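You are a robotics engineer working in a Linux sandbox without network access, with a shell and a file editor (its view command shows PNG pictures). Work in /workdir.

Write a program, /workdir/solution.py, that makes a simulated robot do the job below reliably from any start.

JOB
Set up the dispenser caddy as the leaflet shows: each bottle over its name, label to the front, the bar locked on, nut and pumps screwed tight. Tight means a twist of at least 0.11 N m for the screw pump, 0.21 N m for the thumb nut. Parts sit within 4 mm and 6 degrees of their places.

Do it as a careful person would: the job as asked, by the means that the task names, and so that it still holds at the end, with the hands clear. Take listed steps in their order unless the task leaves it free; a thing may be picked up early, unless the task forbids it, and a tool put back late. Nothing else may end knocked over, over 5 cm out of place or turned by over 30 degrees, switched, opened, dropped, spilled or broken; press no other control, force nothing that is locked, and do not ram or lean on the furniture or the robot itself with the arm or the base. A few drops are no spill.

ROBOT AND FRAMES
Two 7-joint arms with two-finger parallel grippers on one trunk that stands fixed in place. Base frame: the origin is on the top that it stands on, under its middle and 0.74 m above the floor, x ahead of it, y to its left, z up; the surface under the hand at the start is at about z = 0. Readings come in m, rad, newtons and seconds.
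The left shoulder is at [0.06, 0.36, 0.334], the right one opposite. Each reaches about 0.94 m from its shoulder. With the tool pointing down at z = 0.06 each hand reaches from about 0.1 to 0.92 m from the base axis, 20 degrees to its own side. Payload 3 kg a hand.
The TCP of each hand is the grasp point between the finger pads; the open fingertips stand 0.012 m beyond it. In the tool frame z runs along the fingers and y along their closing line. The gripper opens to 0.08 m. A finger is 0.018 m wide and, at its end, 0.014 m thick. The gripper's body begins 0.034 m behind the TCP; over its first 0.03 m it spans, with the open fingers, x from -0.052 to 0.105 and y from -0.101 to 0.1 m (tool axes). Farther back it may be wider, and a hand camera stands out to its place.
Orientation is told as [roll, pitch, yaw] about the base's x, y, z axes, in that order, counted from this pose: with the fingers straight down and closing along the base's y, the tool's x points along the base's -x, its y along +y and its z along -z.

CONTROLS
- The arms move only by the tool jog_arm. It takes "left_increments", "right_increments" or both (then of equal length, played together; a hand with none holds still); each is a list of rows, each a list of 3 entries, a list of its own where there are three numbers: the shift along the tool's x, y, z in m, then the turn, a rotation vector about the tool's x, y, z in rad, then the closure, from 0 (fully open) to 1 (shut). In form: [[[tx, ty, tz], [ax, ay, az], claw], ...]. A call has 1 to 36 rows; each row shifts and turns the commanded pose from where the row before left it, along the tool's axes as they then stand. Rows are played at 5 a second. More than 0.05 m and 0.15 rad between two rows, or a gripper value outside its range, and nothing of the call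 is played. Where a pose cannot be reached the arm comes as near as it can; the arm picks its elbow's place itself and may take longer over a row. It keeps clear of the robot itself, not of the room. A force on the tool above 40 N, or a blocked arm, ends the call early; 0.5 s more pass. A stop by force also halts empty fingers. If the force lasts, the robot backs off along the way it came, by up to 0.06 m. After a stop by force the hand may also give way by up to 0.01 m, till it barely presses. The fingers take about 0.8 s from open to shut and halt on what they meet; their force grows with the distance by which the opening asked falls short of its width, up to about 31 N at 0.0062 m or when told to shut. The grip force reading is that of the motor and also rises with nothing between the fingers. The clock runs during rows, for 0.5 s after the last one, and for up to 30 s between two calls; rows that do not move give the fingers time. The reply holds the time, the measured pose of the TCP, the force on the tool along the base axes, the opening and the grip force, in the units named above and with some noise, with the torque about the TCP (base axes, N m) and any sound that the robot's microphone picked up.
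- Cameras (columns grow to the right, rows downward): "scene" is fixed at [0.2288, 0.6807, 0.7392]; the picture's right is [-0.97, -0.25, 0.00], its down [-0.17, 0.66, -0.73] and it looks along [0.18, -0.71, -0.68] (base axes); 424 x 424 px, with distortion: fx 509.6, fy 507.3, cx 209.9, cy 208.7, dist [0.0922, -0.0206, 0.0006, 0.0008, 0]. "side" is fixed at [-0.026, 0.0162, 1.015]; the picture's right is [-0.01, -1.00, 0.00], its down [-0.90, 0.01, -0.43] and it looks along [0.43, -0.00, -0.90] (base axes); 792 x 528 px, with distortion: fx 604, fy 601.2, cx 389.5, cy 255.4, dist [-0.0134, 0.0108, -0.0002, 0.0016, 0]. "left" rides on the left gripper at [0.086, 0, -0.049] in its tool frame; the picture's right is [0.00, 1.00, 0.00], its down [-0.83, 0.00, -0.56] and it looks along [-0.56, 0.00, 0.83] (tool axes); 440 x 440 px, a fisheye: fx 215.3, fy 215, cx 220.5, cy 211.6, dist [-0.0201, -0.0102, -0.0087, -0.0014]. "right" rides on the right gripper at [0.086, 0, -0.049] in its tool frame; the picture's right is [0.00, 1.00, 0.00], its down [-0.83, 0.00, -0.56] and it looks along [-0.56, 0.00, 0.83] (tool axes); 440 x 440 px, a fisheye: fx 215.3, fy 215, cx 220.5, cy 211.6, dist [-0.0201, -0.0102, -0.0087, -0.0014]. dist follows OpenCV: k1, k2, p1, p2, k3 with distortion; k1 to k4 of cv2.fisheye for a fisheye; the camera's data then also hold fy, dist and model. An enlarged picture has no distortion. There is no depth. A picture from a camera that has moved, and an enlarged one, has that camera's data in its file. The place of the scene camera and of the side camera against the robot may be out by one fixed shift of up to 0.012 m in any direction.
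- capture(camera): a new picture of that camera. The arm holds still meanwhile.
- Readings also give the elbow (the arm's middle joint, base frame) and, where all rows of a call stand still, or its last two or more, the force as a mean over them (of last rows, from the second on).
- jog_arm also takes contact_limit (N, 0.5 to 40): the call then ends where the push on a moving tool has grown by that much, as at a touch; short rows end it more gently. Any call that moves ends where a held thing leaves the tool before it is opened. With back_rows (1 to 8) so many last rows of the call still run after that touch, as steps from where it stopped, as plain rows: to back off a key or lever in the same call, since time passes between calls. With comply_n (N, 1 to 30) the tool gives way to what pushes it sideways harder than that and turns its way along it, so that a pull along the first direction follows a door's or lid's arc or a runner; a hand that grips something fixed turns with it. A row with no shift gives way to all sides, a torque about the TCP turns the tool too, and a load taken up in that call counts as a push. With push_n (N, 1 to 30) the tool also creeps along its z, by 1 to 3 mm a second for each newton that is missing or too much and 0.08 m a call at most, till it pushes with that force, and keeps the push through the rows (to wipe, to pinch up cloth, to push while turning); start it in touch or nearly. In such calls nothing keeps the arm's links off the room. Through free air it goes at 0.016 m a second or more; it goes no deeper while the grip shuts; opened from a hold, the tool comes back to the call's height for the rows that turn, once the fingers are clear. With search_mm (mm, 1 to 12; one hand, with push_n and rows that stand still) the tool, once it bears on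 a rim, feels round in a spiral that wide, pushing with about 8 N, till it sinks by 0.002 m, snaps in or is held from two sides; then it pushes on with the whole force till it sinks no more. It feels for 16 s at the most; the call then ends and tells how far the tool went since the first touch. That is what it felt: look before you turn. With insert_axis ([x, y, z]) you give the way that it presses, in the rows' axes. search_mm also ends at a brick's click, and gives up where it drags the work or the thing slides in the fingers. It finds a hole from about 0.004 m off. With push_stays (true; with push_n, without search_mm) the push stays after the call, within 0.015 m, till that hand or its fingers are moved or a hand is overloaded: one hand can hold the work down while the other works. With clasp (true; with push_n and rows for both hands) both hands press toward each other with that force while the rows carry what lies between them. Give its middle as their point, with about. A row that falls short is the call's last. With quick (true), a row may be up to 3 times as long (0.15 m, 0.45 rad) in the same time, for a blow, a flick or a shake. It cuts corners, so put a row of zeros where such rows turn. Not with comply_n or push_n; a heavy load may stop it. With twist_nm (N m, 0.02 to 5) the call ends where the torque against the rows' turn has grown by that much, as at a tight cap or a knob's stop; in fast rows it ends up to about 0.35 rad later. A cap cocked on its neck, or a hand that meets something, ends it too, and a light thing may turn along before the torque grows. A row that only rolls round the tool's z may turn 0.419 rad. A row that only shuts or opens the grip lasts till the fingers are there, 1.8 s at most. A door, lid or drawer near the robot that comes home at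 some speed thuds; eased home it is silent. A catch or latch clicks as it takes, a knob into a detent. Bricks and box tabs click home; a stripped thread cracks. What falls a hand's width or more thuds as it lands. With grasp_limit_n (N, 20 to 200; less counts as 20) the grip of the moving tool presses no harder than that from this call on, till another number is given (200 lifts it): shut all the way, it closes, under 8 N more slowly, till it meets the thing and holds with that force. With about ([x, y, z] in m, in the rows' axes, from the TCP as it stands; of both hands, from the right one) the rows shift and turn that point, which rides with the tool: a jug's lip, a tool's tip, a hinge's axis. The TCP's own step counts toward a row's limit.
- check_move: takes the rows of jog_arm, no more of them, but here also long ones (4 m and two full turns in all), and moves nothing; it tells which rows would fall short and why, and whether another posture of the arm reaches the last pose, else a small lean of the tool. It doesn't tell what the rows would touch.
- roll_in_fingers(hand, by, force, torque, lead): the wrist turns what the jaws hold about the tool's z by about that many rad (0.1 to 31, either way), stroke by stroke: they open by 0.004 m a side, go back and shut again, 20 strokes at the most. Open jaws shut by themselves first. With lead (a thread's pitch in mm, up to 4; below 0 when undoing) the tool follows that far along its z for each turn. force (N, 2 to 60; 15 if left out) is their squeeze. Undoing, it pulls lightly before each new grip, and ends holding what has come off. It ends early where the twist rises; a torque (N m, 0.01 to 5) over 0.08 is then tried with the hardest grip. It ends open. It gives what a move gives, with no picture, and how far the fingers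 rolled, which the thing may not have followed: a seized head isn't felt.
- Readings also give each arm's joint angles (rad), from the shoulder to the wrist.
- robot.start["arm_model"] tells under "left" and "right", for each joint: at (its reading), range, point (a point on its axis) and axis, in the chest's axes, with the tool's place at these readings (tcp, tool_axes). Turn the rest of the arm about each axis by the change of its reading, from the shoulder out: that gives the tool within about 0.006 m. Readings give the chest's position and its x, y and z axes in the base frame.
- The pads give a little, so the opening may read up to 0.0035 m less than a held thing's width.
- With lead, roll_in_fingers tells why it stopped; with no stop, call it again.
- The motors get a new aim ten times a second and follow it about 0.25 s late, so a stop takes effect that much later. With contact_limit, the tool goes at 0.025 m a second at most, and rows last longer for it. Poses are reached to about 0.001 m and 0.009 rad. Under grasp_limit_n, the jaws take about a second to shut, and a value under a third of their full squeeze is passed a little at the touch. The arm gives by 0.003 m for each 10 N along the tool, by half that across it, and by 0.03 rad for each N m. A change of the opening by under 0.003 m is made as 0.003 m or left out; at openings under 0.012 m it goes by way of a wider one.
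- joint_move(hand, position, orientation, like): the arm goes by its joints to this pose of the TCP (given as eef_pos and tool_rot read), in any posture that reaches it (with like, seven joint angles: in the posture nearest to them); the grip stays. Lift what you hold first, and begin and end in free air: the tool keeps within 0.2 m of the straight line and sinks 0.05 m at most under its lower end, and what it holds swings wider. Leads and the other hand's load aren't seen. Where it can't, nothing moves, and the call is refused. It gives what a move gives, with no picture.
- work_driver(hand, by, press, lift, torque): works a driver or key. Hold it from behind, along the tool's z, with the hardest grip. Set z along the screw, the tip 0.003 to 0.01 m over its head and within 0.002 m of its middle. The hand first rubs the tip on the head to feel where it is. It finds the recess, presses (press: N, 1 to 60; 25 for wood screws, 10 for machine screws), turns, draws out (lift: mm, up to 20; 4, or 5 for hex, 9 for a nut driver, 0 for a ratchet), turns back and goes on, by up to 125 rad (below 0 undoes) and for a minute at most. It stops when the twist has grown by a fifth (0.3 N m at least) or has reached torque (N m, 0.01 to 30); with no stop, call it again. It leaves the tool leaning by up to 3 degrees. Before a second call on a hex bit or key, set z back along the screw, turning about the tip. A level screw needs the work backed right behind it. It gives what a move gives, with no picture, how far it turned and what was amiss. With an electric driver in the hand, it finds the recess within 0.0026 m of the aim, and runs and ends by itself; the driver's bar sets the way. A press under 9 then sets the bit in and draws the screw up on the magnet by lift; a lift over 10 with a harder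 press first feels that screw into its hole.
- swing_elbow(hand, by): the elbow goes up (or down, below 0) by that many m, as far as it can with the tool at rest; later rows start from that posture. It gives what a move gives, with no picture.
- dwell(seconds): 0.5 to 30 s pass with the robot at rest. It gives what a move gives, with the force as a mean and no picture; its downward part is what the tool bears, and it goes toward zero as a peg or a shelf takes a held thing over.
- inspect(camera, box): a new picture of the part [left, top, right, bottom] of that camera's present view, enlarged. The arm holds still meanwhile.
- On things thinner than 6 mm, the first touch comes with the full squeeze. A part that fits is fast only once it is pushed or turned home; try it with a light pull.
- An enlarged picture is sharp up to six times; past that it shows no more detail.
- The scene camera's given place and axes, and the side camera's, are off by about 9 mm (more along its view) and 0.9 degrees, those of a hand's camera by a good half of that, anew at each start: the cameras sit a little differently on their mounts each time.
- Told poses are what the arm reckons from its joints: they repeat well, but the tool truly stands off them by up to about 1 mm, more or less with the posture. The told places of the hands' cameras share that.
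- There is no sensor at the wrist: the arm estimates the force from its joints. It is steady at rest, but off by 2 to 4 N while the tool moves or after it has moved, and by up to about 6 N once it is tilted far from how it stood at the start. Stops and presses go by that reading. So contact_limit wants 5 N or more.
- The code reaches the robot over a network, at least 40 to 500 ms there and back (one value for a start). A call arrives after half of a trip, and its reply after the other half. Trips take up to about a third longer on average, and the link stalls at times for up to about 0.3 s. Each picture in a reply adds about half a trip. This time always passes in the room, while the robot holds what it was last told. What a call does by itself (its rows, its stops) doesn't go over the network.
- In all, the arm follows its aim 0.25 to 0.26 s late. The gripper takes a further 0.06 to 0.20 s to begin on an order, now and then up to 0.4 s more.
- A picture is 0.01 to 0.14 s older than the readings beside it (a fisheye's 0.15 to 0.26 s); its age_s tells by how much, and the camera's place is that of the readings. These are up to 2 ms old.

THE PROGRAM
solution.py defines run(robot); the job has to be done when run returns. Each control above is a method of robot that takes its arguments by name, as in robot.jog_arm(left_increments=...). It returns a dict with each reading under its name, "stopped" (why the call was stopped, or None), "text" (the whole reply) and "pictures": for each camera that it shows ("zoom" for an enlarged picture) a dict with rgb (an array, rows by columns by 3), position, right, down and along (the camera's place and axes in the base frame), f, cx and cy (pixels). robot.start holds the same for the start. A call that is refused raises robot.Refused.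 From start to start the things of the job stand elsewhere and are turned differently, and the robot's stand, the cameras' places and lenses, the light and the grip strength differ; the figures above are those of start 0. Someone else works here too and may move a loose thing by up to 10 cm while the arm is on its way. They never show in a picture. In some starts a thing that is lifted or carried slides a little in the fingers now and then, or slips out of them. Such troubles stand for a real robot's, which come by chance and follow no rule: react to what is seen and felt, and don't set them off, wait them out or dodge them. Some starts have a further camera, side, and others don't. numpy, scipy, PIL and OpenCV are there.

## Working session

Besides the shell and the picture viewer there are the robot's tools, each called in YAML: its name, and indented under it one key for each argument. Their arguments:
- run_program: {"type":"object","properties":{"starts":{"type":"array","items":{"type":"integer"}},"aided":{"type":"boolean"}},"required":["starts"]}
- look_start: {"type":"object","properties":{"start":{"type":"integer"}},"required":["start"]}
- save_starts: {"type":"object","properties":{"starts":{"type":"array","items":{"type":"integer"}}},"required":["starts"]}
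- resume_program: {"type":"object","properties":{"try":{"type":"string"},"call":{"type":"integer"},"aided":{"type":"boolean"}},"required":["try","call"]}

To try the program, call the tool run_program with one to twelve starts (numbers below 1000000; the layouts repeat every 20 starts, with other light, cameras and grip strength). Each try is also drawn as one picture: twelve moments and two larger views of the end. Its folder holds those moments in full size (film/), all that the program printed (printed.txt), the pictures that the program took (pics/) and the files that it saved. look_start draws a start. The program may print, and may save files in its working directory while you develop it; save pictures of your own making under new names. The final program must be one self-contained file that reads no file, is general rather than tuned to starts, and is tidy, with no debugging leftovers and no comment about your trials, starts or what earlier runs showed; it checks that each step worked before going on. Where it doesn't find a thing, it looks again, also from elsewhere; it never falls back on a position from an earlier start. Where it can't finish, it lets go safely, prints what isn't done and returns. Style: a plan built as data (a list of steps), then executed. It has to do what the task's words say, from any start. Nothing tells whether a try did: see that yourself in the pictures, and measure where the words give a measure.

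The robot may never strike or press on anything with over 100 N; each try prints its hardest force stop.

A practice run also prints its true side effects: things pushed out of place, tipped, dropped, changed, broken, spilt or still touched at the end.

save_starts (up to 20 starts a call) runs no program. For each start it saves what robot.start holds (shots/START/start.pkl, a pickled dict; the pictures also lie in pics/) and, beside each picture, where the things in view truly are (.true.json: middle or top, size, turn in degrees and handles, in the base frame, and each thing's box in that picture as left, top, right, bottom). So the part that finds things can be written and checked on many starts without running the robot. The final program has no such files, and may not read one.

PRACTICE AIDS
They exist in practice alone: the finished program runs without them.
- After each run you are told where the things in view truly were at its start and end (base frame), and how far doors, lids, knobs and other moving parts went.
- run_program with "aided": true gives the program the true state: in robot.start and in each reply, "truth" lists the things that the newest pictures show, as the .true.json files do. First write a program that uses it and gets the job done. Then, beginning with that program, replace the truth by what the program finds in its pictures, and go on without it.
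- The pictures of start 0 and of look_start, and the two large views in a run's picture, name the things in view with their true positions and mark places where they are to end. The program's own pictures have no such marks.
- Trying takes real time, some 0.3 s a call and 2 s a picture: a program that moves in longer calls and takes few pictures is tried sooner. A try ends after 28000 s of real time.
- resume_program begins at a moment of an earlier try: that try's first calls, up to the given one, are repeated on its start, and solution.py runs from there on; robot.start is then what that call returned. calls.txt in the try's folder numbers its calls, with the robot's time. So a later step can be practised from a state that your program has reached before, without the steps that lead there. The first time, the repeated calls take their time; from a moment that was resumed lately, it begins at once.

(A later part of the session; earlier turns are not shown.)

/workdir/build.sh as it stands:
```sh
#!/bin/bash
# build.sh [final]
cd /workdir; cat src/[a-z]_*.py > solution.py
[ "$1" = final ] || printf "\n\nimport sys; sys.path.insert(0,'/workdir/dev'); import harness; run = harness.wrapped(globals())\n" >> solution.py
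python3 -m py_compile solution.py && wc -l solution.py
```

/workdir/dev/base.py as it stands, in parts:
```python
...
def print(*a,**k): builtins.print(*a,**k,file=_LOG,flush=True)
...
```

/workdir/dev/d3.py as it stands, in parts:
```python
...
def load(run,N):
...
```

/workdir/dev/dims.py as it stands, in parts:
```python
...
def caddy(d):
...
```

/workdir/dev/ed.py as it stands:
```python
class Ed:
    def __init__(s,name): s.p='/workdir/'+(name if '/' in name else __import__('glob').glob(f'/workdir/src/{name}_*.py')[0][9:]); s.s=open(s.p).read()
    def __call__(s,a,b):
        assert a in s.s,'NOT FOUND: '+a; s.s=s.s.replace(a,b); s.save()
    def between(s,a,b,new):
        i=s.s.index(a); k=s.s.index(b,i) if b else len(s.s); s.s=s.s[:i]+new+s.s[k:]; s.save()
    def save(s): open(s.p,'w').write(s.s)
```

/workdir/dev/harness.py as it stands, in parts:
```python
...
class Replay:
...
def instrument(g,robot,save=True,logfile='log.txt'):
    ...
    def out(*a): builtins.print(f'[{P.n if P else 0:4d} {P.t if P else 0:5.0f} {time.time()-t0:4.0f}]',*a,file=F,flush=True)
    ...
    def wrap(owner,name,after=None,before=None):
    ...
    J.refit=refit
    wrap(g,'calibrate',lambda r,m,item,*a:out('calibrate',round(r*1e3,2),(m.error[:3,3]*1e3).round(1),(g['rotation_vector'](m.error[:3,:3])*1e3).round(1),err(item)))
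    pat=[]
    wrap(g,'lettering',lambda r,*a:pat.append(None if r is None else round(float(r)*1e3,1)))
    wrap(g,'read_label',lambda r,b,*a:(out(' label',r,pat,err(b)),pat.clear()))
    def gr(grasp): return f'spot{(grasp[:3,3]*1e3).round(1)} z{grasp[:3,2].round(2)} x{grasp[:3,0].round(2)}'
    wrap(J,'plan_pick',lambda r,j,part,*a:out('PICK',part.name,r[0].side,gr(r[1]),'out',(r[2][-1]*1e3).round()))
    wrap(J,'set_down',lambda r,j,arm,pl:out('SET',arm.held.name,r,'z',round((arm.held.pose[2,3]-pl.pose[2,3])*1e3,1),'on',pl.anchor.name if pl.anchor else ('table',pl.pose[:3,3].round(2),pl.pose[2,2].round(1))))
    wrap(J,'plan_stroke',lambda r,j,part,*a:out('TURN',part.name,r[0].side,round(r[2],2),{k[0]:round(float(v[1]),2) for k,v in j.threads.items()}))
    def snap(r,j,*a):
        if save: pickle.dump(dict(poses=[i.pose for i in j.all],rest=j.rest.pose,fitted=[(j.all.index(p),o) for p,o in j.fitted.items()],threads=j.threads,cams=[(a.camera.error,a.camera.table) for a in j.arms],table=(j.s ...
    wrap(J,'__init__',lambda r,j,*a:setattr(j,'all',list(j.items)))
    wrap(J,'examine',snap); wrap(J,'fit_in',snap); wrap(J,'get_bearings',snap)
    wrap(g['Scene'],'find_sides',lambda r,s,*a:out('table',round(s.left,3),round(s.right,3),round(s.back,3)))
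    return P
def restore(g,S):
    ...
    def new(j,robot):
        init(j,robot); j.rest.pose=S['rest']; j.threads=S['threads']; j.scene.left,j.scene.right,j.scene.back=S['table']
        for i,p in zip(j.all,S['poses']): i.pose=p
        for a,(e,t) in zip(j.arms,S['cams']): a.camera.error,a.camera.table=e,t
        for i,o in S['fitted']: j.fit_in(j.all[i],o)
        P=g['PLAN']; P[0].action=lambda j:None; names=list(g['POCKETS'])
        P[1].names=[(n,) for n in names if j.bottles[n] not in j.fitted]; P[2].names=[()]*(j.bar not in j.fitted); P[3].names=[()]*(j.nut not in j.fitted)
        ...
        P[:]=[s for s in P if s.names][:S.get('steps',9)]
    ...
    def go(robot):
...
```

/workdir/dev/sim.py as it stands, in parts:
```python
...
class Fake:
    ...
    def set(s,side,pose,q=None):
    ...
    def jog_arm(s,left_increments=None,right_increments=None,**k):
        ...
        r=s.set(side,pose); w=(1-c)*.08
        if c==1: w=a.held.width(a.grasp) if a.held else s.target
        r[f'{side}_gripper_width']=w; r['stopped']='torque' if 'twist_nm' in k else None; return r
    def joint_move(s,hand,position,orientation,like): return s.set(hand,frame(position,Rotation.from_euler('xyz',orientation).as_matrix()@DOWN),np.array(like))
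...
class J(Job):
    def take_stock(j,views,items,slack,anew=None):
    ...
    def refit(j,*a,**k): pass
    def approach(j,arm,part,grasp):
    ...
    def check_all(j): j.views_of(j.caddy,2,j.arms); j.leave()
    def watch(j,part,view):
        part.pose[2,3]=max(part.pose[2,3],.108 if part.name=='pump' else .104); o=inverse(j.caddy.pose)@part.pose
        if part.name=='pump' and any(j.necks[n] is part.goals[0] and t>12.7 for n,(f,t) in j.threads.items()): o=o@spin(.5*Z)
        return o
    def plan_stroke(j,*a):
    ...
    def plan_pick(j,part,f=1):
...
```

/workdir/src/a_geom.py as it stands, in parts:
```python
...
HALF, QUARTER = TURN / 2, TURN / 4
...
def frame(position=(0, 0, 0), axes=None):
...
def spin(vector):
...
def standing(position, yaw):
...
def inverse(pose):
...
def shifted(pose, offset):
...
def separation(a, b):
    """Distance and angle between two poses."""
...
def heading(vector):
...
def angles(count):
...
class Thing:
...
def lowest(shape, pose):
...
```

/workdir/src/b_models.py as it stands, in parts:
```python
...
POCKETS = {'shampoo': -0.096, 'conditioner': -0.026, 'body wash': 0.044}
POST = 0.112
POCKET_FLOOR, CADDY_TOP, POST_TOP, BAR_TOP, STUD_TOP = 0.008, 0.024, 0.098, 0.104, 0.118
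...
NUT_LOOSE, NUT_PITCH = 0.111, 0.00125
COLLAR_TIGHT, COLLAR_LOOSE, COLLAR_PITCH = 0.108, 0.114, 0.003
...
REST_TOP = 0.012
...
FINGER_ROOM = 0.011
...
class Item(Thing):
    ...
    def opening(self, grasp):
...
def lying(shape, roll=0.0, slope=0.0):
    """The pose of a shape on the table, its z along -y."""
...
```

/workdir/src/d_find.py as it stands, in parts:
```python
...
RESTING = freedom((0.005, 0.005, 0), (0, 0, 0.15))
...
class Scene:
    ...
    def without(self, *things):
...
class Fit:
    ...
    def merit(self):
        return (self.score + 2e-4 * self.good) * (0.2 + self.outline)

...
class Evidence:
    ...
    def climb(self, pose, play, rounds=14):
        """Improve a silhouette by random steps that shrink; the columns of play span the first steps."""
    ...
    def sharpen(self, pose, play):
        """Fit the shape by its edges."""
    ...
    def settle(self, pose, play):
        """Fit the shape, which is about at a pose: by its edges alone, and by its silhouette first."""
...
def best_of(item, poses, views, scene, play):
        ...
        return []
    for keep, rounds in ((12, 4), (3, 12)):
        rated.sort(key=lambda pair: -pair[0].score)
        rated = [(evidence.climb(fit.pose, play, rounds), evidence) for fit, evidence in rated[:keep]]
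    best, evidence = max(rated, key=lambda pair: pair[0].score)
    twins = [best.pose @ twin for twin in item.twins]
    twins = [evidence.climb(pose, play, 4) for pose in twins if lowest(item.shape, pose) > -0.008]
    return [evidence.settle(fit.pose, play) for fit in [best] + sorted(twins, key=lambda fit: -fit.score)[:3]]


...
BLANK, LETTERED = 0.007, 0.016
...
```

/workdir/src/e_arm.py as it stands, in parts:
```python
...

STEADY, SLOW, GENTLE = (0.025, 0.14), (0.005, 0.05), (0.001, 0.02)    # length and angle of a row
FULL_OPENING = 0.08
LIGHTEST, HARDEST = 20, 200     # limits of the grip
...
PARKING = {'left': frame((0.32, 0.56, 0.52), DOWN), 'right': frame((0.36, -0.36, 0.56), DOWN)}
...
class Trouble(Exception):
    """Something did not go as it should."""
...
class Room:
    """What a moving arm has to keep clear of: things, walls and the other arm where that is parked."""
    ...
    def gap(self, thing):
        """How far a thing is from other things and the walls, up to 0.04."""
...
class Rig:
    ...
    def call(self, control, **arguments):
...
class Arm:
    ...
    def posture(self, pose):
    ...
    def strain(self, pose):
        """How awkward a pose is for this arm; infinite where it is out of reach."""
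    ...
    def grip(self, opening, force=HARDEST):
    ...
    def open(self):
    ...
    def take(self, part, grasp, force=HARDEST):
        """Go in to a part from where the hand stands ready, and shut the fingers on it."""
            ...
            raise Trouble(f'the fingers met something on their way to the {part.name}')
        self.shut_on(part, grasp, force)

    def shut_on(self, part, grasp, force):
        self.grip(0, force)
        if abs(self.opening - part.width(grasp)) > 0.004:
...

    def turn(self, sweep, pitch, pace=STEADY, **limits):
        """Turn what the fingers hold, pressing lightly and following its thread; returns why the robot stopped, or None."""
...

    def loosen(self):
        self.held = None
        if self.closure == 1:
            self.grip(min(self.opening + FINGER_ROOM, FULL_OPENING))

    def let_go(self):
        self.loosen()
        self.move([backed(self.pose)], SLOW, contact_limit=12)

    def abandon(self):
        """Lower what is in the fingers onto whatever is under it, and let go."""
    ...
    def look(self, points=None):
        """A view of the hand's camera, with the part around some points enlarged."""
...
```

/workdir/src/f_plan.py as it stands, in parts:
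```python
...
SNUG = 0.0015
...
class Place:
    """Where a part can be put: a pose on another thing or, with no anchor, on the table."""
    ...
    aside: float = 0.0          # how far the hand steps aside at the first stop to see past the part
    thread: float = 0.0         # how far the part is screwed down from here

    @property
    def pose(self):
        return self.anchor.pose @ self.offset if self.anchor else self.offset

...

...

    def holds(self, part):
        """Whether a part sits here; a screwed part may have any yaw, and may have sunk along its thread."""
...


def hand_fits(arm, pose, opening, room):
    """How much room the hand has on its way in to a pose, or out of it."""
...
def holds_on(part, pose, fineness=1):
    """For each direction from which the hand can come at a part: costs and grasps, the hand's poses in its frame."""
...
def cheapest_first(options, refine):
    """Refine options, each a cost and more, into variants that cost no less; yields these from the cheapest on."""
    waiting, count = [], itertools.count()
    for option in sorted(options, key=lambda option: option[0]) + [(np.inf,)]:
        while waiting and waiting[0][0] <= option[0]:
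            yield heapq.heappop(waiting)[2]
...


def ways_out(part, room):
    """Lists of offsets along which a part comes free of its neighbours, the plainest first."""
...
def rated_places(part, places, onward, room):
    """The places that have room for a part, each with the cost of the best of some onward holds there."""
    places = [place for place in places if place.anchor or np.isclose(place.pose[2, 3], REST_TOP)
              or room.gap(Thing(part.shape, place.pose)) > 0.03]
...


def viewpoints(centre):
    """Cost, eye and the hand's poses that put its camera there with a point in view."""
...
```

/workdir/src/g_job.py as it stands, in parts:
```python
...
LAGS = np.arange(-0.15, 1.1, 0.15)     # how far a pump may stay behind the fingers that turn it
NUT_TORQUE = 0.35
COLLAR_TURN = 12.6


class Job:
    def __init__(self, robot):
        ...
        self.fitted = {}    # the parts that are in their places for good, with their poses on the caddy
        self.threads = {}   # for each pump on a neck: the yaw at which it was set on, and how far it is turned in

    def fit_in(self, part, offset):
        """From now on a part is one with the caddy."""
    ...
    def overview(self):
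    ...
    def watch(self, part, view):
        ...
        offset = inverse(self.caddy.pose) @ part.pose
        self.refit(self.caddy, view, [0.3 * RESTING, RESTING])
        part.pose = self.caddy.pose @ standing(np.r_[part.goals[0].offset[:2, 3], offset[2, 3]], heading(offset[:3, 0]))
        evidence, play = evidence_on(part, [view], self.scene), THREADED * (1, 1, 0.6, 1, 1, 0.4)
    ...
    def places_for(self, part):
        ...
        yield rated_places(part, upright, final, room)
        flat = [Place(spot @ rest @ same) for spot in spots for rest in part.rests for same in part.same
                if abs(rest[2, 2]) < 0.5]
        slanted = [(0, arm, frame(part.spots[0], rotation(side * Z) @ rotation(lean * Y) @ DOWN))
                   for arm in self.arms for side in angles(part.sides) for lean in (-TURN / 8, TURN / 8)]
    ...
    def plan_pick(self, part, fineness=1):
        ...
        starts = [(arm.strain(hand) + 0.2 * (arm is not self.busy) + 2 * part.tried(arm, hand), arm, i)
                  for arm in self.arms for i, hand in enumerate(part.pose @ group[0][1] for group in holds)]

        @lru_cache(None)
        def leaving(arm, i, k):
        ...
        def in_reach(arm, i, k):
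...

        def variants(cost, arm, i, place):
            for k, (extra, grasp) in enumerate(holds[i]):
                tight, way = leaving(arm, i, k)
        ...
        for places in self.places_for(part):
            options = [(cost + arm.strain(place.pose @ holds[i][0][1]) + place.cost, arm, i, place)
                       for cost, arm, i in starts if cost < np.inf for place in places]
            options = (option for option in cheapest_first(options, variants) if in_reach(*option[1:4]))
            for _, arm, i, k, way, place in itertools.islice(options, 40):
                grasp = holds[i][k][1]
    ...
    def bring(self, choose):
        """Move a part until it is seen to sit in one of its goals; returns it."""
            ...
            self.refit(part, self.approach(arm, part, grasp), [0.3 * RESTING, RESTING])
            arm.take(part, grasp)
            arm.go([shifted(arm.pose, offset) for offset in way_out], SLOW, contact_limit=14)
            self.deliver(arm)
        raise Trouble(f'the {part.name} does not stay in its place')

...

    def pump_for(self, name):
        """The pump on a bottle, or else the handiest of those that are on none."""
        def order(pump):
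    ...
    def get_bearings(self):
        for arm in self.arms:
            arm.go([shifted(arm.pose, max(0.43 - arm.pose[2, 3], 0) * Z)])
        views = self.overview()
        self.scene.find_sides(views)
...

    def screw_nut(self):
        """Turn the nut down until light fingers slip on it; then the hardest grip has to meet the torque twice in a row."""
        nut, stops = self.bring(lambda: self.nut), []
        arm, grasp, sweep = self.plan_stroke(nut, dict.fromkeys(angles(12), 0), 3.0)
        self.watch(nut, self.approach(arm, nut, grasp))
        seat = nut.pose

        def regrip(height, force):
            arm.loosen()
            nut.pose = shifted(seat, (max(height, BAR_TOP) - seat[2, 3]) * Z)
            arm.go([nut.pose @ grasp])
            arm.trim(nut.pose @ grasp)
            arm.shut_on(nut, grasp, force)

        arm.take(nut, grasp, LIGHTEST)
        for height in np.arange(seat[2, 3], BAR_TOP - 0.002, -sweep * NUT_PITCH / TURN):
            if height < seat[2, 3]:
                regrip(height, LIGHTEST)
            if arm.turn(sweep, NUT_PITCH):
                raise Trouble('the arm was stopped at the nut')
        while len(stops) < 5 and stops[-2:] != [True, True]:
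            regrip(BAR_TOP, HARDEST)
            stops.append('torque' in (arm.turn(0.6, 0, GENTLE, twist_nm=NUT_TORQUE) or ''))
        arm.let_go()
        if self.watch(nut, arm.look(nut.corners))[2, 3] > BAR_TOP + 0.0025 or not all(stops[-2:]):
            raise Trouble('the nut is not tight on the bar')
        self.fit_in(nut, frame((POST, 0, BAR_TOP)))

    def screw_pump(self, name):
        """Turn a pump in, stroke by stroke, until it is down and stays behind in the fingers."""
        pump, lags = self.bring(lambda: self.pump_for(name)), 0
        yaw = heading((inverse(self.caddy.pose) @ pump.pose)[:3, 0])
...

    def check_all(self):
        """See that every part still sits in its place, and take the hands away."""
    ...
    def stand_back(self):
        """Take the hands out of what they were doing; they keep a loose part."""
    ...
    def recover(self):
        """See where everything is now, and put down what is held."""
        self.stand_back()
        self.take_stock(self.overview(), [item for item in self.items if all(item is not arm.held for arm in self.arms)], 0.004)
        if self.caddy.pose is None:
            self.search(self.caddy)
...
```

View /workdir/dev/v/a.png

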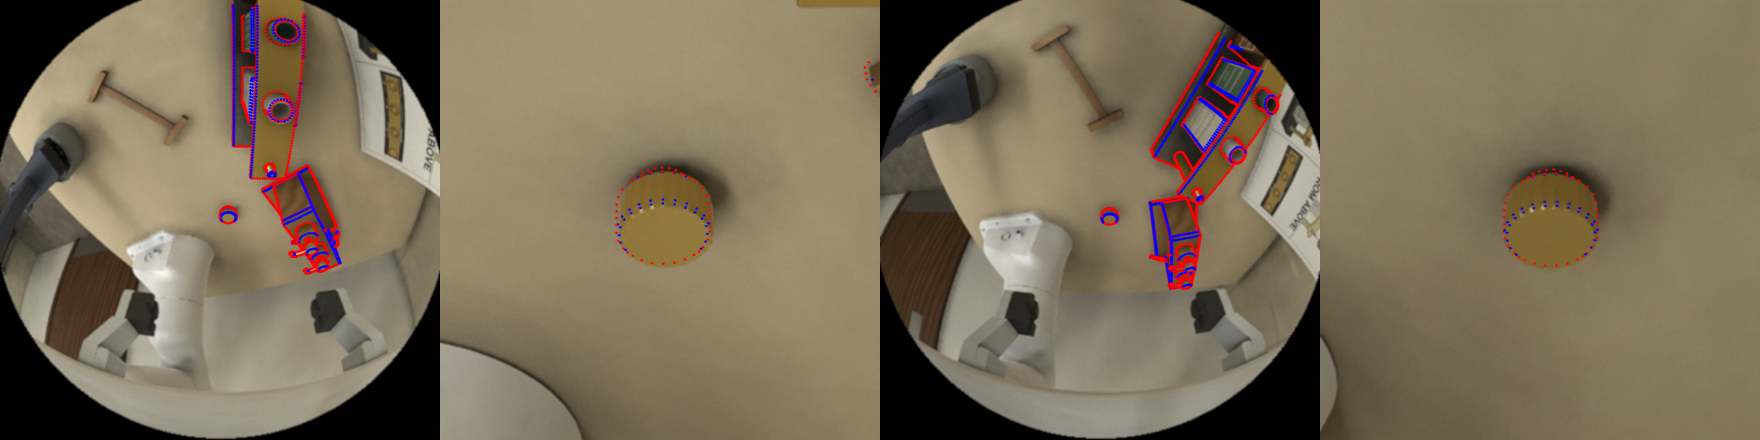

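```bash
cd /workdir/dev && cat > /tmp/e4.py <<'E'
from ed import Ed
a,b,d,e,f,g=map(Ed,'abdefg')
d("(self.score + 2e-4 * self.good) *","(max(self.score, 0) + 1e-4 * self.good) *")
d("""    for keep, rounds in ((12, 4), (3, 12)):
        rated.sort(key=lambda pair: -pair[0].score)
        rated = [(evidence.climb(fit.pose, play, rounds), evidence) for fit, evidence in rated[:keep]]
    best, evidence = max(rated, key=lambda pair: pair[0].score)
""","""    rated.sort(key=lambda pair: -pair[0].score)
    as_given = [evidence.sharpen(fit.pose, play) for fit, evidence in rated[:2]]
    for keep, rounds in ((12, 4), (3, 12)):
        rated = [(evidence.climb(fit.pose, play, rounds), evidence) for fit, evidence in rated[:keep]]
        rated.sort(key=lambda pair: -pair[0].score)
    best, evidence = rated[0]
""")
d("    return [evidence.settle(fit.pose, play) for fit in [best] + sorted(twins, key=lambda fit: -fit.score)[:3]]",
  "    return as_given + [evidence.settle(fit.pose, play) for fit in [best] + sorted(twins, key=lambda fit: -fit.score)[:3]]")

# places
f("""    thread: float = 0.0         # how far the part is screwed down from here
""","""    thread: float = 0.0         # how far the part is screwed down from here
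    turned: float = 0.0         # the angle by which the part that sits here has been screwed in
    first_yaw: float = 0.0      # its yaw on the anchor before that
""")
f('''    """Refine options, each a cost and more, into variants that cost no less; yields these from the cheapest on."""
    waiting, count = [], itertools.count()
    for option in sorted(options, key=lambda option: option[0]) + [(np.inf,)]:
''','''    """Refine options, each a cost and more and the cheapest first, into dearer variants; yields these in that order."""
    waiting, count = [], itertools.count()
    for option in itertools.chain(options, [(np.inf,)]):
''')
g("""        flat = [Place(spot @ rest @ same) for spot in spots for rest in part.rests for same in part.same
                if abs(rest[2, 2]) < 0.5]
""","""        rolled = [lying(part.shape, roll, slope) for roll in angles(part.sides) for slope in part.slopes]
        flat = [Place(spot @ pose) for spot in spots for pose in rolled if pose[2, 3] < part.girth / 2 + 0.006]
""") if 0 else None
g("""        flat = [Place(spot @ rest @ same) for spot in spots for rest in part.rests for same in part.same
                if abs(rest[2, 2]) < 0.5]
""","""        rolled = [rest @ spin(roll * Z) for rest in part.rests if abs(rest[2, 2]) < 0.5 for roll in angles(part.sides)]
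        flat = [Place(spot @ pose) for pose in rolled if lowest(part.shape, pose) > -0.001 for spot in spots]
""")
g("""                  for arm in self.arms for i, hand in enumerate(part.pose @ group[0][1] for group in holds)]
""","""                  for arm in self.arms for i, hand in enumerate(part.pose @ group[0][1] for group in holds)]
        starts.sort(key=lambda start: start[0])
""")
g("""        def variants(cost, arm, i, place):
""","""        def destinations(places, cost, arm, i):
            costs = [arm.strain(place.pose @ holds[i][0][1]) + place.cost for place in places
                     if any(leaving(arm, i, k)[1] for k in range(len(holds[i])))]
            return [(cost + extra, arm, i, place) for extra, place in zip(costs, places)]

        def variants(cost, arm, i, place):
""".replace("""            costs = [arm.strain(place.pose @ holds[i][0][1]) + place.cost for place in places
                     if any(leaving(arm, i, k)[1] for k in range(len(holds[i])))]
            return [(cost + extra, arm, i, place) for extra, place in zip(costs, places)]
""","""            if any(leaving(arm, i, k)[1] for k in range(len(holds[i]))):
                for place in places:
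                    yield cost + arm.strain(place.pose @ holds[i][0][1]) + place.cost, arm, i, place
"""))
g("""            options = [(cost + arm.strain(place.pose @ holds[i][0][1]) + place.cost, arm, i, place)
                       for cost, arm, i in starts if cost < np.inf for place in places]
            options = (option for option in cheapest_first(options, variants) if in_reach(*option[1:4]))
""","""            options = cheapest_first(cheapest_first(starts, partial(destinations, places)), variants)
            options = (option for option in options if in_reach(*option[1:4]))
""")

# screwing
g("""        self.threads = {}   # for each pump on a neck: the yaw at which it was set on, and how far it is turned in
""","")
g("""NUT_TORQUE = 0.35
COLLAR_TURN = 12.6
""","""NUT_TORQUE = 0.37
NUT_TURN, COLLAR_TURN = 37.6, 12.6      # from being set on until they meet their seats
""")
g("""        self.refit(self.caddy, view, [0.3 * RESTING, RESTING])
        part.pose = self.caddy.pose @ standing""","""        self.refit(self.caddy, view, [0.3 * RESTING, RESTING], leeway=0.04)
        part.pose = self.caddy.pose @ standing""")
g("""            arm.take(part, grasp)
            arm.go([shifted(arm.pose, offset) for offset in way_out], SLOW, contact_limit=14)
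""","""            arm.take(part, grasp)
            arm.go([shifted(arm.pose, offset) for offset in way_out], SLOW, contact_limit=14)
            part.goals[0].turned = 0.0
""")
g("""    def pump_for(self, name):""","""    def stroke(self, part, sides, angle, pitch, force, pace, **limits):
        \"\"\"Turn a screw part in by up to an angle; returns whether a torque limit was met, and its pose on the caddy.\"\"\"
        arm, grasp, sweep = self.plan_stroke(part, sides, angle)
        self.watch(part, self.approach(arm, part, grasp))
        arm.take(part, grasp, force)
        goal, start = part.goals[0], arm.pose
        goal.turned += sweep
        stopped = arm.turn(sweep, pitch, pace, **limits)
        goal.turned += separation(start, arm.pose)[1] - sweep
        arm.let_go()
        if stopped and 'torque' not in stopped:
            raise Trouble(f'the arm was stopped at the {part.name}: {stopped}')
        return bool(stopped), self.watch(part, arm.look(part.corners))

    def pump_for(self, name):""")
g.between("    def screw_nut(self):","    def check_all(self):",'''    def screw_nut(self):
        """Run the nut down in long strokes; then it has to resist short, slow ones twice in a row."""
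        nut, resisted = self.bring(lambda: self.nut), 0
        for _ in range(32):
            ahead, before = NUT_TURN - nut.goals[0].turned, self.caddy.pose
            angle, pace = (min(ahead, HALF), EASY) if ahead > 0.3 and not resisted else (np.clip(-ahead, 0.35, 0.7), GENTLE)
            met, offset = self.stroke(nut, dict.fromkeys(angles(12), 0), angle, NUT_PITCH, HARDEST, pace, twist_nm=NUT_TORQUE)
            resisted = resisted + 1 if met or separation(before, self.caddy.pose)[1] > 0.1 else 0
            if resisted > 1 and offset[2, 3] < BAR_TOP + 0.0025:
                return self.fit_in(nut, frame((POST, 0, BAR_TOP)))
            if resisted > 3:
                break
        raise Trouble('the nut does not come tight on the bar')

    def screw_pump(self, name):
        """Turn a pump in, stroke by stroke, until it is down and stays behind in light fingers."""
        pump, neck, lags = self.bring(lambda: self.pump_for(name)), self.necks[name], 0
        yaw = heading((inverse(self.caddy.pose) @ pump.pose)[:3, 0])
        if not neck.turned:
            neck.first_yaw = yaw
        neck.turned -= wrap(neck.turned + yaw - neck.first_yaw)
        for _ in range(14):
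            angle = 0.6 if lags else np.clip(COLLAR_TURN + 0.5 - neck.turned, 0.6, HALF)
            offset = self.stroke(pump, {-QUARTER: 0, QUARTER: 0.4}, angle, COLLAR_PITCH, LIGHTEST, STEADY)[1]
            lag = wrap(neck.turned + heading(offset[:3, 0]) - neck.first_yaw)
            neck.turned, lags = neck.turned - lag, lags + 1 if lag > 0.25 else 0
            if lags + (neck.turned > COLLAR_TURN - 0.3) > 1 and offset[2, 3] < COLLAR_TIGHT + 0.0025:
                return self.fit_in(pump, standing((POCKETS[name], 0, COLLAR_TIGHT), heading(offset[:3, 0])))
        raise Trouble(f'the pump of the {name} does not come tight')

''')
e("STEADY, SLOW, GENTLE = (0.025, 0.14), (0.005, 0.05), (0.001, 0.02) ","STEADY, EASY, SLOW, GENTLE = (0.025, 0.14), (0.005, 0.095), (0.005, 0.05), (0.001, 0.02) ")
e("def turn(self, sweep, pitch, pace=STEADY, **limits):","def turn(self, sweep, pitch, pace, **limits):")
e("""        self.shut_on(part, grasp, force)

    def shut_on(self, part, grasp, force):
""","")
e("""    def loosen(self):
        self.held = None
        if self.closure == 1:
            self.grip(min(self.opening + FINGER_ROOM, FULL_OPENING))

    def let_go(self):
        self.loosen()
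""","""    def let_go(self):
        self.held = None
        if self.closure == 1:
            self.grip(min(self.opening + FINGER_ROOM, FULL_OPENING))
""")
g("""        for arm in self.arms:
            part = arm.held
            if part and not""","""        self.rig.call('dwell', seconds=1)
        for arm in self.arms:
            part = arm.held
            if part and not""")
g("""        self.stand_back()
        self.take_stock(self.overview()""","""        self.stand_back()
        self.pumps = self.pumps[1:] + self.pumps[:1]
        self.take_stock(self.overview()""")
h=Ed('dev/harness.py')
h("{k[0]:round(float(v[1]),2) for k,v in j.threads.items()}","round(float(part.goals[0].turned),2)")
h("threads=j.threads,","threads=[(p.turned,p.first_yaw) for p in [j.nut.goals[0],*j.necks.values()]],")
h("j.threads=S['threads']; ","[(setattr(p,'turned',t[0]),setattr(p,'first_yaw',t[1])) for p,t in zip([j.nut.goals[0],*j.necks.values()],S['threads'] if isinstance(S['threads'],list) else [])]; ")
s=Ed('dev/sim.py')
s("any(j.necks[n] is part.goals[0] and t>12.7 for n,(f,t) in j.threads.items())","part.goals[0].turned>12.7")
s("'torque' if 'twist_nm' in k else None","'torque' if 'twist_nm' in k and s.job.nut.goals[0].turned>37.9 else None")
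E
PYTHONPATH=. python3 /tmp/e4.py; export OMP_NUM_THREADS=1;  (DBG=1 python3 t16.py 030_start4 806 nut:lost 932,936 972,976 ) 2>&1 | cut -c1-150 & cat > d4.py <<'E'
import sys; __name__='x'; exec(open('d3.py').read())
j=load(*sys.argv[1:3]); j.truth={}; t=time.time()
for a in j.arms: j.rig.readings.update(j.rig.robot.set(a.side,PARKING[a.side]))
for w in sys.argv[3:]: j.screw_pump(w); print(j.log,time.time()-t)
E
python3 d4.py 030_start0 778 conditioner "body wash" > /tmp/o2 2>&1; wait; cat /tmp/o2
```

```text
      cand 2 s-0.04 m0.93 o0.59 sc-0.8 [351.1 -45.4 109.9] y-78 t0.0 err[ 0.1 -0.4 -1.6] dy86 T0
      cand 2 s-0.04 m0.93 o0.59 sc-0.8 [351.  -45.3 111.3] y-78 t0.0 err[-0.  -0.3 -0.2] dy86 T0
      cand 2 s0.00 m0.62 o0.25 sc0.0 [351.  -43.5  86.5] y-59 t0.0 err[ -0.    1.5 -25. ] dy105 T0
[   0     0    1]  locate nut v2 s-0.0 m0.93 o0.59 sc-1 [351.  -45.3 111.3] y-78 t0.0 err[-0.  -0.3 -0.2] dy86 T0
  -> [351.  -45.3 111.3] y-78 t0.0 err[-0.  -0.3 -0.2] dy86 T0
      cand 2 s-0.04 m0.93 o0.63 sc-0.8 [351.1 -45.4 110. ] y-78 t0.0 err[ 0.1 -0.4 -1.5] dy86 T0
      cand 2 s-0.04 m0.94 o0.64 sc-0.7 [351.1 -45.3 110.2] y-78 t0.0 err[ 0.1 -0.3 -1.3] dy86 T0
      cand 2 s0.00 m0.60 o0.22 sc0.0 [351.5 -42.3  84.9] y-63 t0.0 err[  0.5   2.7 -26.6] dy101 T0
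[   0     0    2]  locate nut v2 s-0.0 m0.94 o0.64 sc-1 [351.1 -45.3 110.2] y-78 t0.0 err[ 0.1 -0.3 -1.3] dy86 T0
  -> [351.1 -45.3 110.2] y-78 t0.0 err[ 0.1 -0.3 -1.3] dy86 T0
Traceback (most recent call last):
  File "/workdir/dev/d4.py", line 4, in <module>
    for w in sys.argv[3:]: j.screw_pump(w); print(j.log,time.time()-t)
                           ~~~~~~~~~~~~^^^
  File "/workdir/src/g_job.py", line 446, in screw_pump
    pump, neck, lags = self.bring(lambda: self.pump_for(name)), self.necks[name], 0
                       ~~~~~~~~~~^^^^^^^^^^^^^^^^^^^^^^^^^^^^^
  File "/workdir/src/g_job.py", line 347, in bring
    arm, grasp, way_out = self.plan_pick(part)
                          ~~~~~~~~~~~~~~^^^^^^
  File "<string>", line 51, in plan_pick
  File "/workdir/src/g_job.py", line 271, in plan_pick
    return self.plan_pick(part, 3)
           ~~~~~~~~~~~~~~^^^^^^^^^
  File "<string>", line 50, in plan_pick
  File "/workdir/src/g_job.py", line 272, in plan_pick
    raise Trouble(f'there is no way to take the {part.name} and put it down')
x.Trouble: there is no way to take the pump and put it down
```

```bash
cd /workdir/dev && cat > d5.py <<'E'
import sys; __name__='x'; exec(open('d3.py').read())
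j=load(*sys.argv[1:3]); j.truth={}; t=time.time()
for a in j.arms: j.rig.readings.update(j.rig.robot.set(a.side,PARKING[a.side]))
part=j.pump_for(sys.argv[3]); w0=way_to_place; cf=cheapest_first
def way_to_place(arm,part,grasp,start,place,room):
    r=w0(arm,part,grasp,start,place,room); print('  way',arm.side,grasp[:3,3],place.pose[:3,3],place.cost,r is not None); return r
def cheapest_first(o,r):
    n=0
    for x in cf(o,r): n+=1; yield x
    print('exhausted',n,getattr(r,'__name__','dest'),round(time.time()-t))
pf=j.places_for
def places_for(p):
    for l in pf(p): print('level',len(l),collections.Counter(round(q.cost) for q in l)); yield l
j.places_for=places_for
try: j.plan_pick(part)
except Trouble as e: print(e)
E
OMP_NUM_THREADS=1 python3 d5.py 030_start0 778 conditioner 2>&1 | cut -c1-200 | uniq | head -50
```

```text
level 1 Counter({0: 1})
exhausted 0 dest 2
exhausted 0 variants 2
level 36 Counter({0: 36})
exhausted 0 dest 2
exhausted 0 variants 2
level 512 Counter({1: 216, 2: 144, 3: 72, 30: 64, 6: 8, 7: 8})
exhausted 197 dest 3
exhausted 0 variants 3
level 1 Counter({0: 1})
exhausted 0 dest 14
exhausted 0 variants 14
level 36 Counter({0: 36})
exhausted 0 dest 15
exhausted 0 variants 15
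level 512 Counter({1: 216, 2: 144, 3: 72, 30: 64, 6: 8, 7: 8})
exhausted 736 dest 18
exhausted 0 variants 18
there is no way to take the pump and put it down
```

```bash
cd /workdir/dev && cat >> d5.py <<'E'
rest=Room(j.scene.without(part)); room=Room(j.scene); flat=list(pf(part))[2]; ways=list(itertools.islice(ways_out(part,rest),5)); n=0
for arm in j.arms:
  for grp in holds_on(part,part.pose,3):
    for c,g in grp:
        hand=part.pose@g
        if arm.strain(hand)<np.inf and hand_fits(arm,hand,part.opening(g),room)>SNUG:
            P=[p for p in flat if arm.strain(p.pose@g)<np.inf]; G=[hand_fits(arm,p.pose@g,part.opening(g),rest) for p in P[::7]]
            print(arm.side,g[:3,3]*1e3,g[:3,2],'post',arm.posture(hand) is not None,round(arm.strain(hand),1),len(P),max(G,default=0)); n+=1
            break
E
OMP_NUM_THREADS=1 python3 d5.py 030_start0 778 conditioner 2>&1 | cut -c1-200 | tail -n +20 | head -40
```

```text
left [  0.   0. -68.] [-0.46 -0.87 -0.17] post True 3.7 40 -0.10491038047305157
left [  4.42   8.37 -67.17] [-0.47 -0.88 -0.09] post True 3.5 40 -0.06874558991171908
left [  5.28   6.8  -34.01] [-0.56 -0.72  0.42] post True 0.9 43 -0.0324855824368141
left [  4.02   7.61 -34.01] [-0.42 -0.8   0.42] post True 1.3 42 -0.10270170839466553
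left [  2.19   4.15 -31.71] [-0.44 -0.83  0.34] post True 1.3 43 -0.10606116795223952
left [  4.28   8.11 -32.46] [-0.45 -0.85  0.26] post True 1.5 42 -0.08400094734409186
left [  0.   0. -50.] [-0.46 -0.87  0.17] post True 1.4 44 -0.10491038047305162
left [  0.   0. -50.] [-0.47 -0.88  0.09] post True 1.6 42 -0.09808029152265285
left [  0.   0. -68.] [-0.47 -0.88  0.  ] post True 1.7 42 -0.09200604314048924
left [  4.42   8.37 -67.17] [-0.47 -0.88 -0.09] post True 2.2 40 -0.0687455899117192
right [  5.48   7.05 -33.25] [-0.58 -0.74  0.34] post True 0.6 36 -0.0215052084697136
right [  0.   0. -30.] [-0.56 -0.72  0.42] post True 0.7 37 -0.06254795918661124
right [  0.   0. -68.] [-0.46 -0.87 -0.17] post False 1.0 37 -0.10491038047305157
right [  0.   0. -68.] [-0.47 -0.88 -0.09] post False 0.9 36 -0.09808029152265274
right [  0.   0. -68.] [-0.47 -0.88 -0.  ] post True 0.9 37 -0.0920060431404891
right [  0.   0. -50.] [-0.47 -0.88  0.09] post True 0.9 35 -0.09808029152265269
right [  0.   0. -50.] [-0.46 -0.87  0.17] post True 0.9 36 -0.10491038047305157
right [  4.28   8.11 -32.46] [-0.45 -0.85  0.26] post True 1.1 37 -0.08400094734409172
right [  2.19   4.15 -31.71] [-0.44 -0.83  0.34] post True 1.0 36 -0.10606116795223938
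right [  4.02   7.61 -34.01] [-0.42 -0.8   0.42] post True 1.0 38 -0.1027017083946653
```

```bash
cd /workdir/dev && cat > /tmp/e5.py <<'E'
from ed import Ed
a,b,d,e,f,g=map(Ed,'abdefg')
g("""        flat = [Place(spot @ pose) for pose in rolled if lowest(part.shape, pose) > -0.001 for spot in spots]
""","""        lifts = [-lowest(part.shape, pose) for pose in rolled]
        flat = [Place(spot @ shifted(pose, lift * Z), cost=400 * lift) for pose, lift in zip(rolled, lifts) for spot in spots]
""")
f.between("    places = [place for place in places if place.anchor or","def viewpoints",'''    def onward_cost(place):
        hands = [(cost, arm, place.pose @ grasp) for cost, arm, grasp in onward if cost < np.inf]
        return min([cost + arm.strain(hand) for cost, arm, hand in hands if abs(hand[2, 1]) < 0.3 and hand[2, 0] > -0.3] + [30])

    return [replace(place, cost=place.cost + onward_cost(place)) for place in places
            if place.anchor or np.isclose(place.pose[2, 3], REST_TOP) or room.gap(Thing(part.shape, place.pose)) > 0.03]


''')
E
PYTHONPATH=. python3 /tmp/e5.py; export OMP_NUM_THREADS=1; python3 d4.py 030_start0 778 conditioner "body wash" 2>&1 | tail -5
```

```text
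['pump:l32/slide/TUBE>TABLE29', 'pump:l30>cadd60lllll'] 11.790660858154297
['pump:l32/slide/TUBE>TABLE29', 'pump:l30>cadd60lllll', 'pump:r30>pump60', 'pump:r0>cadd0rrrrr'] 18.717145442962646
```

```bash
cd /workdir/dev && cat > /tmp/e6.py <<'E'
from ed import Ed
a,b,d,e,f,g=map(Ed,'abdefg')
g("            except Trouble as trouble:\n                print('trouble:', trouble)","            except Exception as trouble:\n                print('trouble:', trouble)")
g("        except Trouble as trouble:\n            print('trouble:', trouble)\n            waiting","        except Exception as trouble:\n            print('trouble:', trouble)\n            waiting")
h=Ed('dev/harness.py')
h("        out('##',*a)\n","        out('##',*a)\n        if isinstance(a[-1],Exception) and not isinstance(a[-1],g['Trouble']): out('BUG',traceback.format_exc())\n")
E
PYTHONPATH=. python3 /tmp/e6.py; cat runsim.sh; SG=1 timeout 570 ./runsim.sh 2>&1 | cut -c1-330
```

```text
export OMP_NUM_THREADS=1; cd /workdir/dev; M=$1; (timeout 570 python3 sim.py $M 13 1 2 3 4 10 11 12 14 0 > /tmp/s1.txt 2>&1 & timeout 570 python3 sim.py $M 5 6 7 8 9 15 16 17 18 19 > /tmp/s2.txt 2>&1; wait); cat /tmp/s1.txt /tmp/s2.txt | cut -c1-330
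13 OK 21s calls 403 wall 0.14 sham:l30>cadd30 cond:r30>cadd30 body:r15>cadd15 bar:r15>cadd15 nut:r15>cadd15rrrrrrrrrrrrrr pump:r0>cadd0rrrrr pump:r0>cadd0rrrrr pump:r0>cadd0rrrrr
1 OK 35s calls 463 wall 0.09 sham:l45>TABLE45 sham:l15>cadd15 cond:l45>cadd45 body:l0>cadd0 [1.5] bar:l0>cadd0 nut:l0>cadd0llllllllllllll pump:l15>cadd15lllll pump:l0>cadd0lllll pump:r30/TUBE>TABLE30 pump:r30>pump60 pump:r0>cadd0rrrrr
2 OK 31s calls 462 wall 0.09 sham:l45>cadd45 cond:r30>TABLE30 cond:r0>cadd0 body:r15>cadd15 bar:r0>cadd0 nut:l0>cadd0llllllllllllll pump:r15>cadd15rllll pump:r0>cadd0rrrrr pump:r30>pump60 pump:r0>cadd0rrrrr
3 OK 29s calls 453 wall 0.12 sham:l30>TABLE30 sham:l15>cadd15 cond:r15>cadd15 body:l15>cadd15 bar:l15>cadd15 nut:l15>cadd15llllllllllllll pump:l15>cadd15lllll pump:l0>cadd0lllll pump:r30>pump60 pump:r0>cadd0rrrrr
4 OK 34s calls 477 wall 0.07 sham:l45>TABLE45 sham:l30>cadd30 cond:r15>cadd15 body:l15>cadd15 bar:r15>cadd15 nut:r15>cadd15rrrrrrrrrrrrrr pump:r15>cadd15rrrrr pump:r15>cadd15rllll pump:r15/TUBE>TABLE15 pump:r30>pump60 pump:r15>cadd15rrrrr
10 OK 33s calls 492 wall 0.01 sham:l15>cadd15 cond:r30>cadd30 body:l15>cadd15 bar:r0>TABLE0 bar:r0>cadd0 nut:l30>cadd30rrrrrrrrrrrrrr pump:r15>cadd15rrrrr pump:r0>cadd0lllll pump:r45>pump45 pump:r0>cadd0lllll
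11 OK 29s calls 459 wall 0.10 sham:l30>cadd30 cond:l45>TABLE45 cond:l15>cadd15 body:l30>cadd30 [1.5] bar:r0>cadd0 nut:l15>cadd15llllllllllllll pump:r15>cadd15rllll pump:r15>cadd15rllll pump:r45>pump45 pump:r15>cadd15rrrrr
12 OK 24s calls 419 wall 0.15 sham:l15>cadd15 [1.7] cond:l30>cadd30 body:l15>cadd15 bar:r0>cadd0 nut:l15>cadd15llllllllllllll pump:r15>cadd15rrrrr pump:r0>cadd0rrrrr pump:r0>cadd0rrrrr
14 OK 33s calls 451 wall 0.04 sham:l0>cadd0 cond:l30>cadd30 body:l0>cadd0 bar:l0>cadd0 nut:l15>cadd15llllllllllllll pump:r15>cadd15rllll pump:r15>cadd15rrrrr [1.5] pump:r15/LEN>TABLE15 pump:r30>pump60 pump:r0>cadd0rrrrr
0 OK 40s calls 496 wall 0.07 sham:l0>cadd0 cond:r30>cadd30 body:l0>cadd0 [1.5] bar:l0>cadd0 nut:l15>cadd15llllllllllllll pump:r0>cadd0rllll pump:r30>pump60 pump:r0>cadd0rllll pump:r30/slide/TUBE>TABLE30 pump:r30>pump60 pump:r0>cadd0rrrrr
5 OK 24s calls 414 wall 0.10 sham:l0>cadd0 cond:l30>cadd30 body:l0>cadd0 bar:l15>cadd15 nut:l0>cadd0llllllllllllll pump:l0>cadd0lllll pump:l0>cadd0lllll pump:r45>cadd45rllll
   !no IK right [ 0.33 -0.44  0.09]
6 OK 32s calls 461 wall 0.06 sham:r30>cadd30 cond:l30>cadd30 body:l0>cadd0 bar:l0>cadd0 nut:l15>cadd15llllllllllllll pump:r15>cadd15rllll pump:r15>cadd15rrrrr pump:r15>TABLE15 pump:r30>pump60 pump:r15>cadd15rrrrr
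7 OK 27s calls 473 wall 0.07 sham:l45>cadd45 cond:r15>cadd15 body:r0>cadd0 bar:l15>cadd15 nut:r45>cadd45rrrrrrrrrrrrrr pump:r45>cadd45rllll pump:r45>cadd45rrrrr pump:r45/TUBE>TABLE45 pump:r30>pump60 pump:r30>cadd30rrrrr
8 OK 26s calls 433 wall 0.07 sham:l15>cadd15 cond:l15>cadd15 body:l0>cadd0 bar:l0>cadd0 nut:r30>cadd30rrrrrrrrrrrrrr pump:r0>cadd0rrrrr pump:r0>cadd0rrrrr pump:r45>pump45 pump:r0>cadd0rrrrr
9 OK 20s calls 412 wall 0.12 sham:l30>cadd30 cond:r15>cadd15 body:r15>cadd15 bar:r15>cadd15 nut:l15>cadd15llllllllllllll pump:r15>cadd15rrrrr pump:r15>cadd15rrrrr pump:r15>cadd15rrrrr
15 OK 23s calls 425 wall 0.06 sham:l30>cadd30 cond:r15>cadd15 body:r0>cadd0 bar:r0>cadd0 [1.9] nut:r15>cadd15rrrrrrrrrrrrrr pump:r15>cadd15rllll pump:r0>cadd0rllll pump:r45>cadd45rrrrr
16 OK 32s calls 472 wall 0.05 sham:l45>cadd45 cond:l30>cadd30 body:l0>cadd0 [1.5] bar:l0>TABLE0 bar:l0>cadd0 nut:l15>cadd15llllllllllllll pump:r15>cadd15rrrrr pump:r15>cadd15rrrrr pump:r15/TUBE>TABLE15 pump:r30>pump60 pump:r0>cadd0lllll
17 OK 27s calls 440 wall 0.05 sham:l45>TABLE45 sham:l0>cadd0 cond:l45>cadd45 body:l15>cadd15 bar:l15>cadd15 nut:l15>cadd15llllllllllllll pump:r15>cadd15rllll pump:l0>cadd0lllll pump:r45>cadd45rllll
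18 OK 22s calls 415 wall 0.06 sham:l0>cadd0 cond:r15>cadd15 body:l0>cadd0 bar:l0>cadd0 nut:r15>cadd15rrrrrrrrrrrrrr pump:r0>cadd0rrrrr pump:r0>cadd0rrrrr pump:r0>cadd0rrrrr
19 OK 39s calls 423 wall 0.09 sham:l30>cadd30 cond:r15>cadd15 body:l0>cadd0 bar:l0>cadd0 FINE nut:l15(18s)>cadd15llllllllllllll pump:r15>cadd15rllll pump:r15>cadd15rrrrr pump:r45>cadd45rrrrr
```

```bash
cd /workdir && ./build.sh
```

```text
2035 solution.py
```

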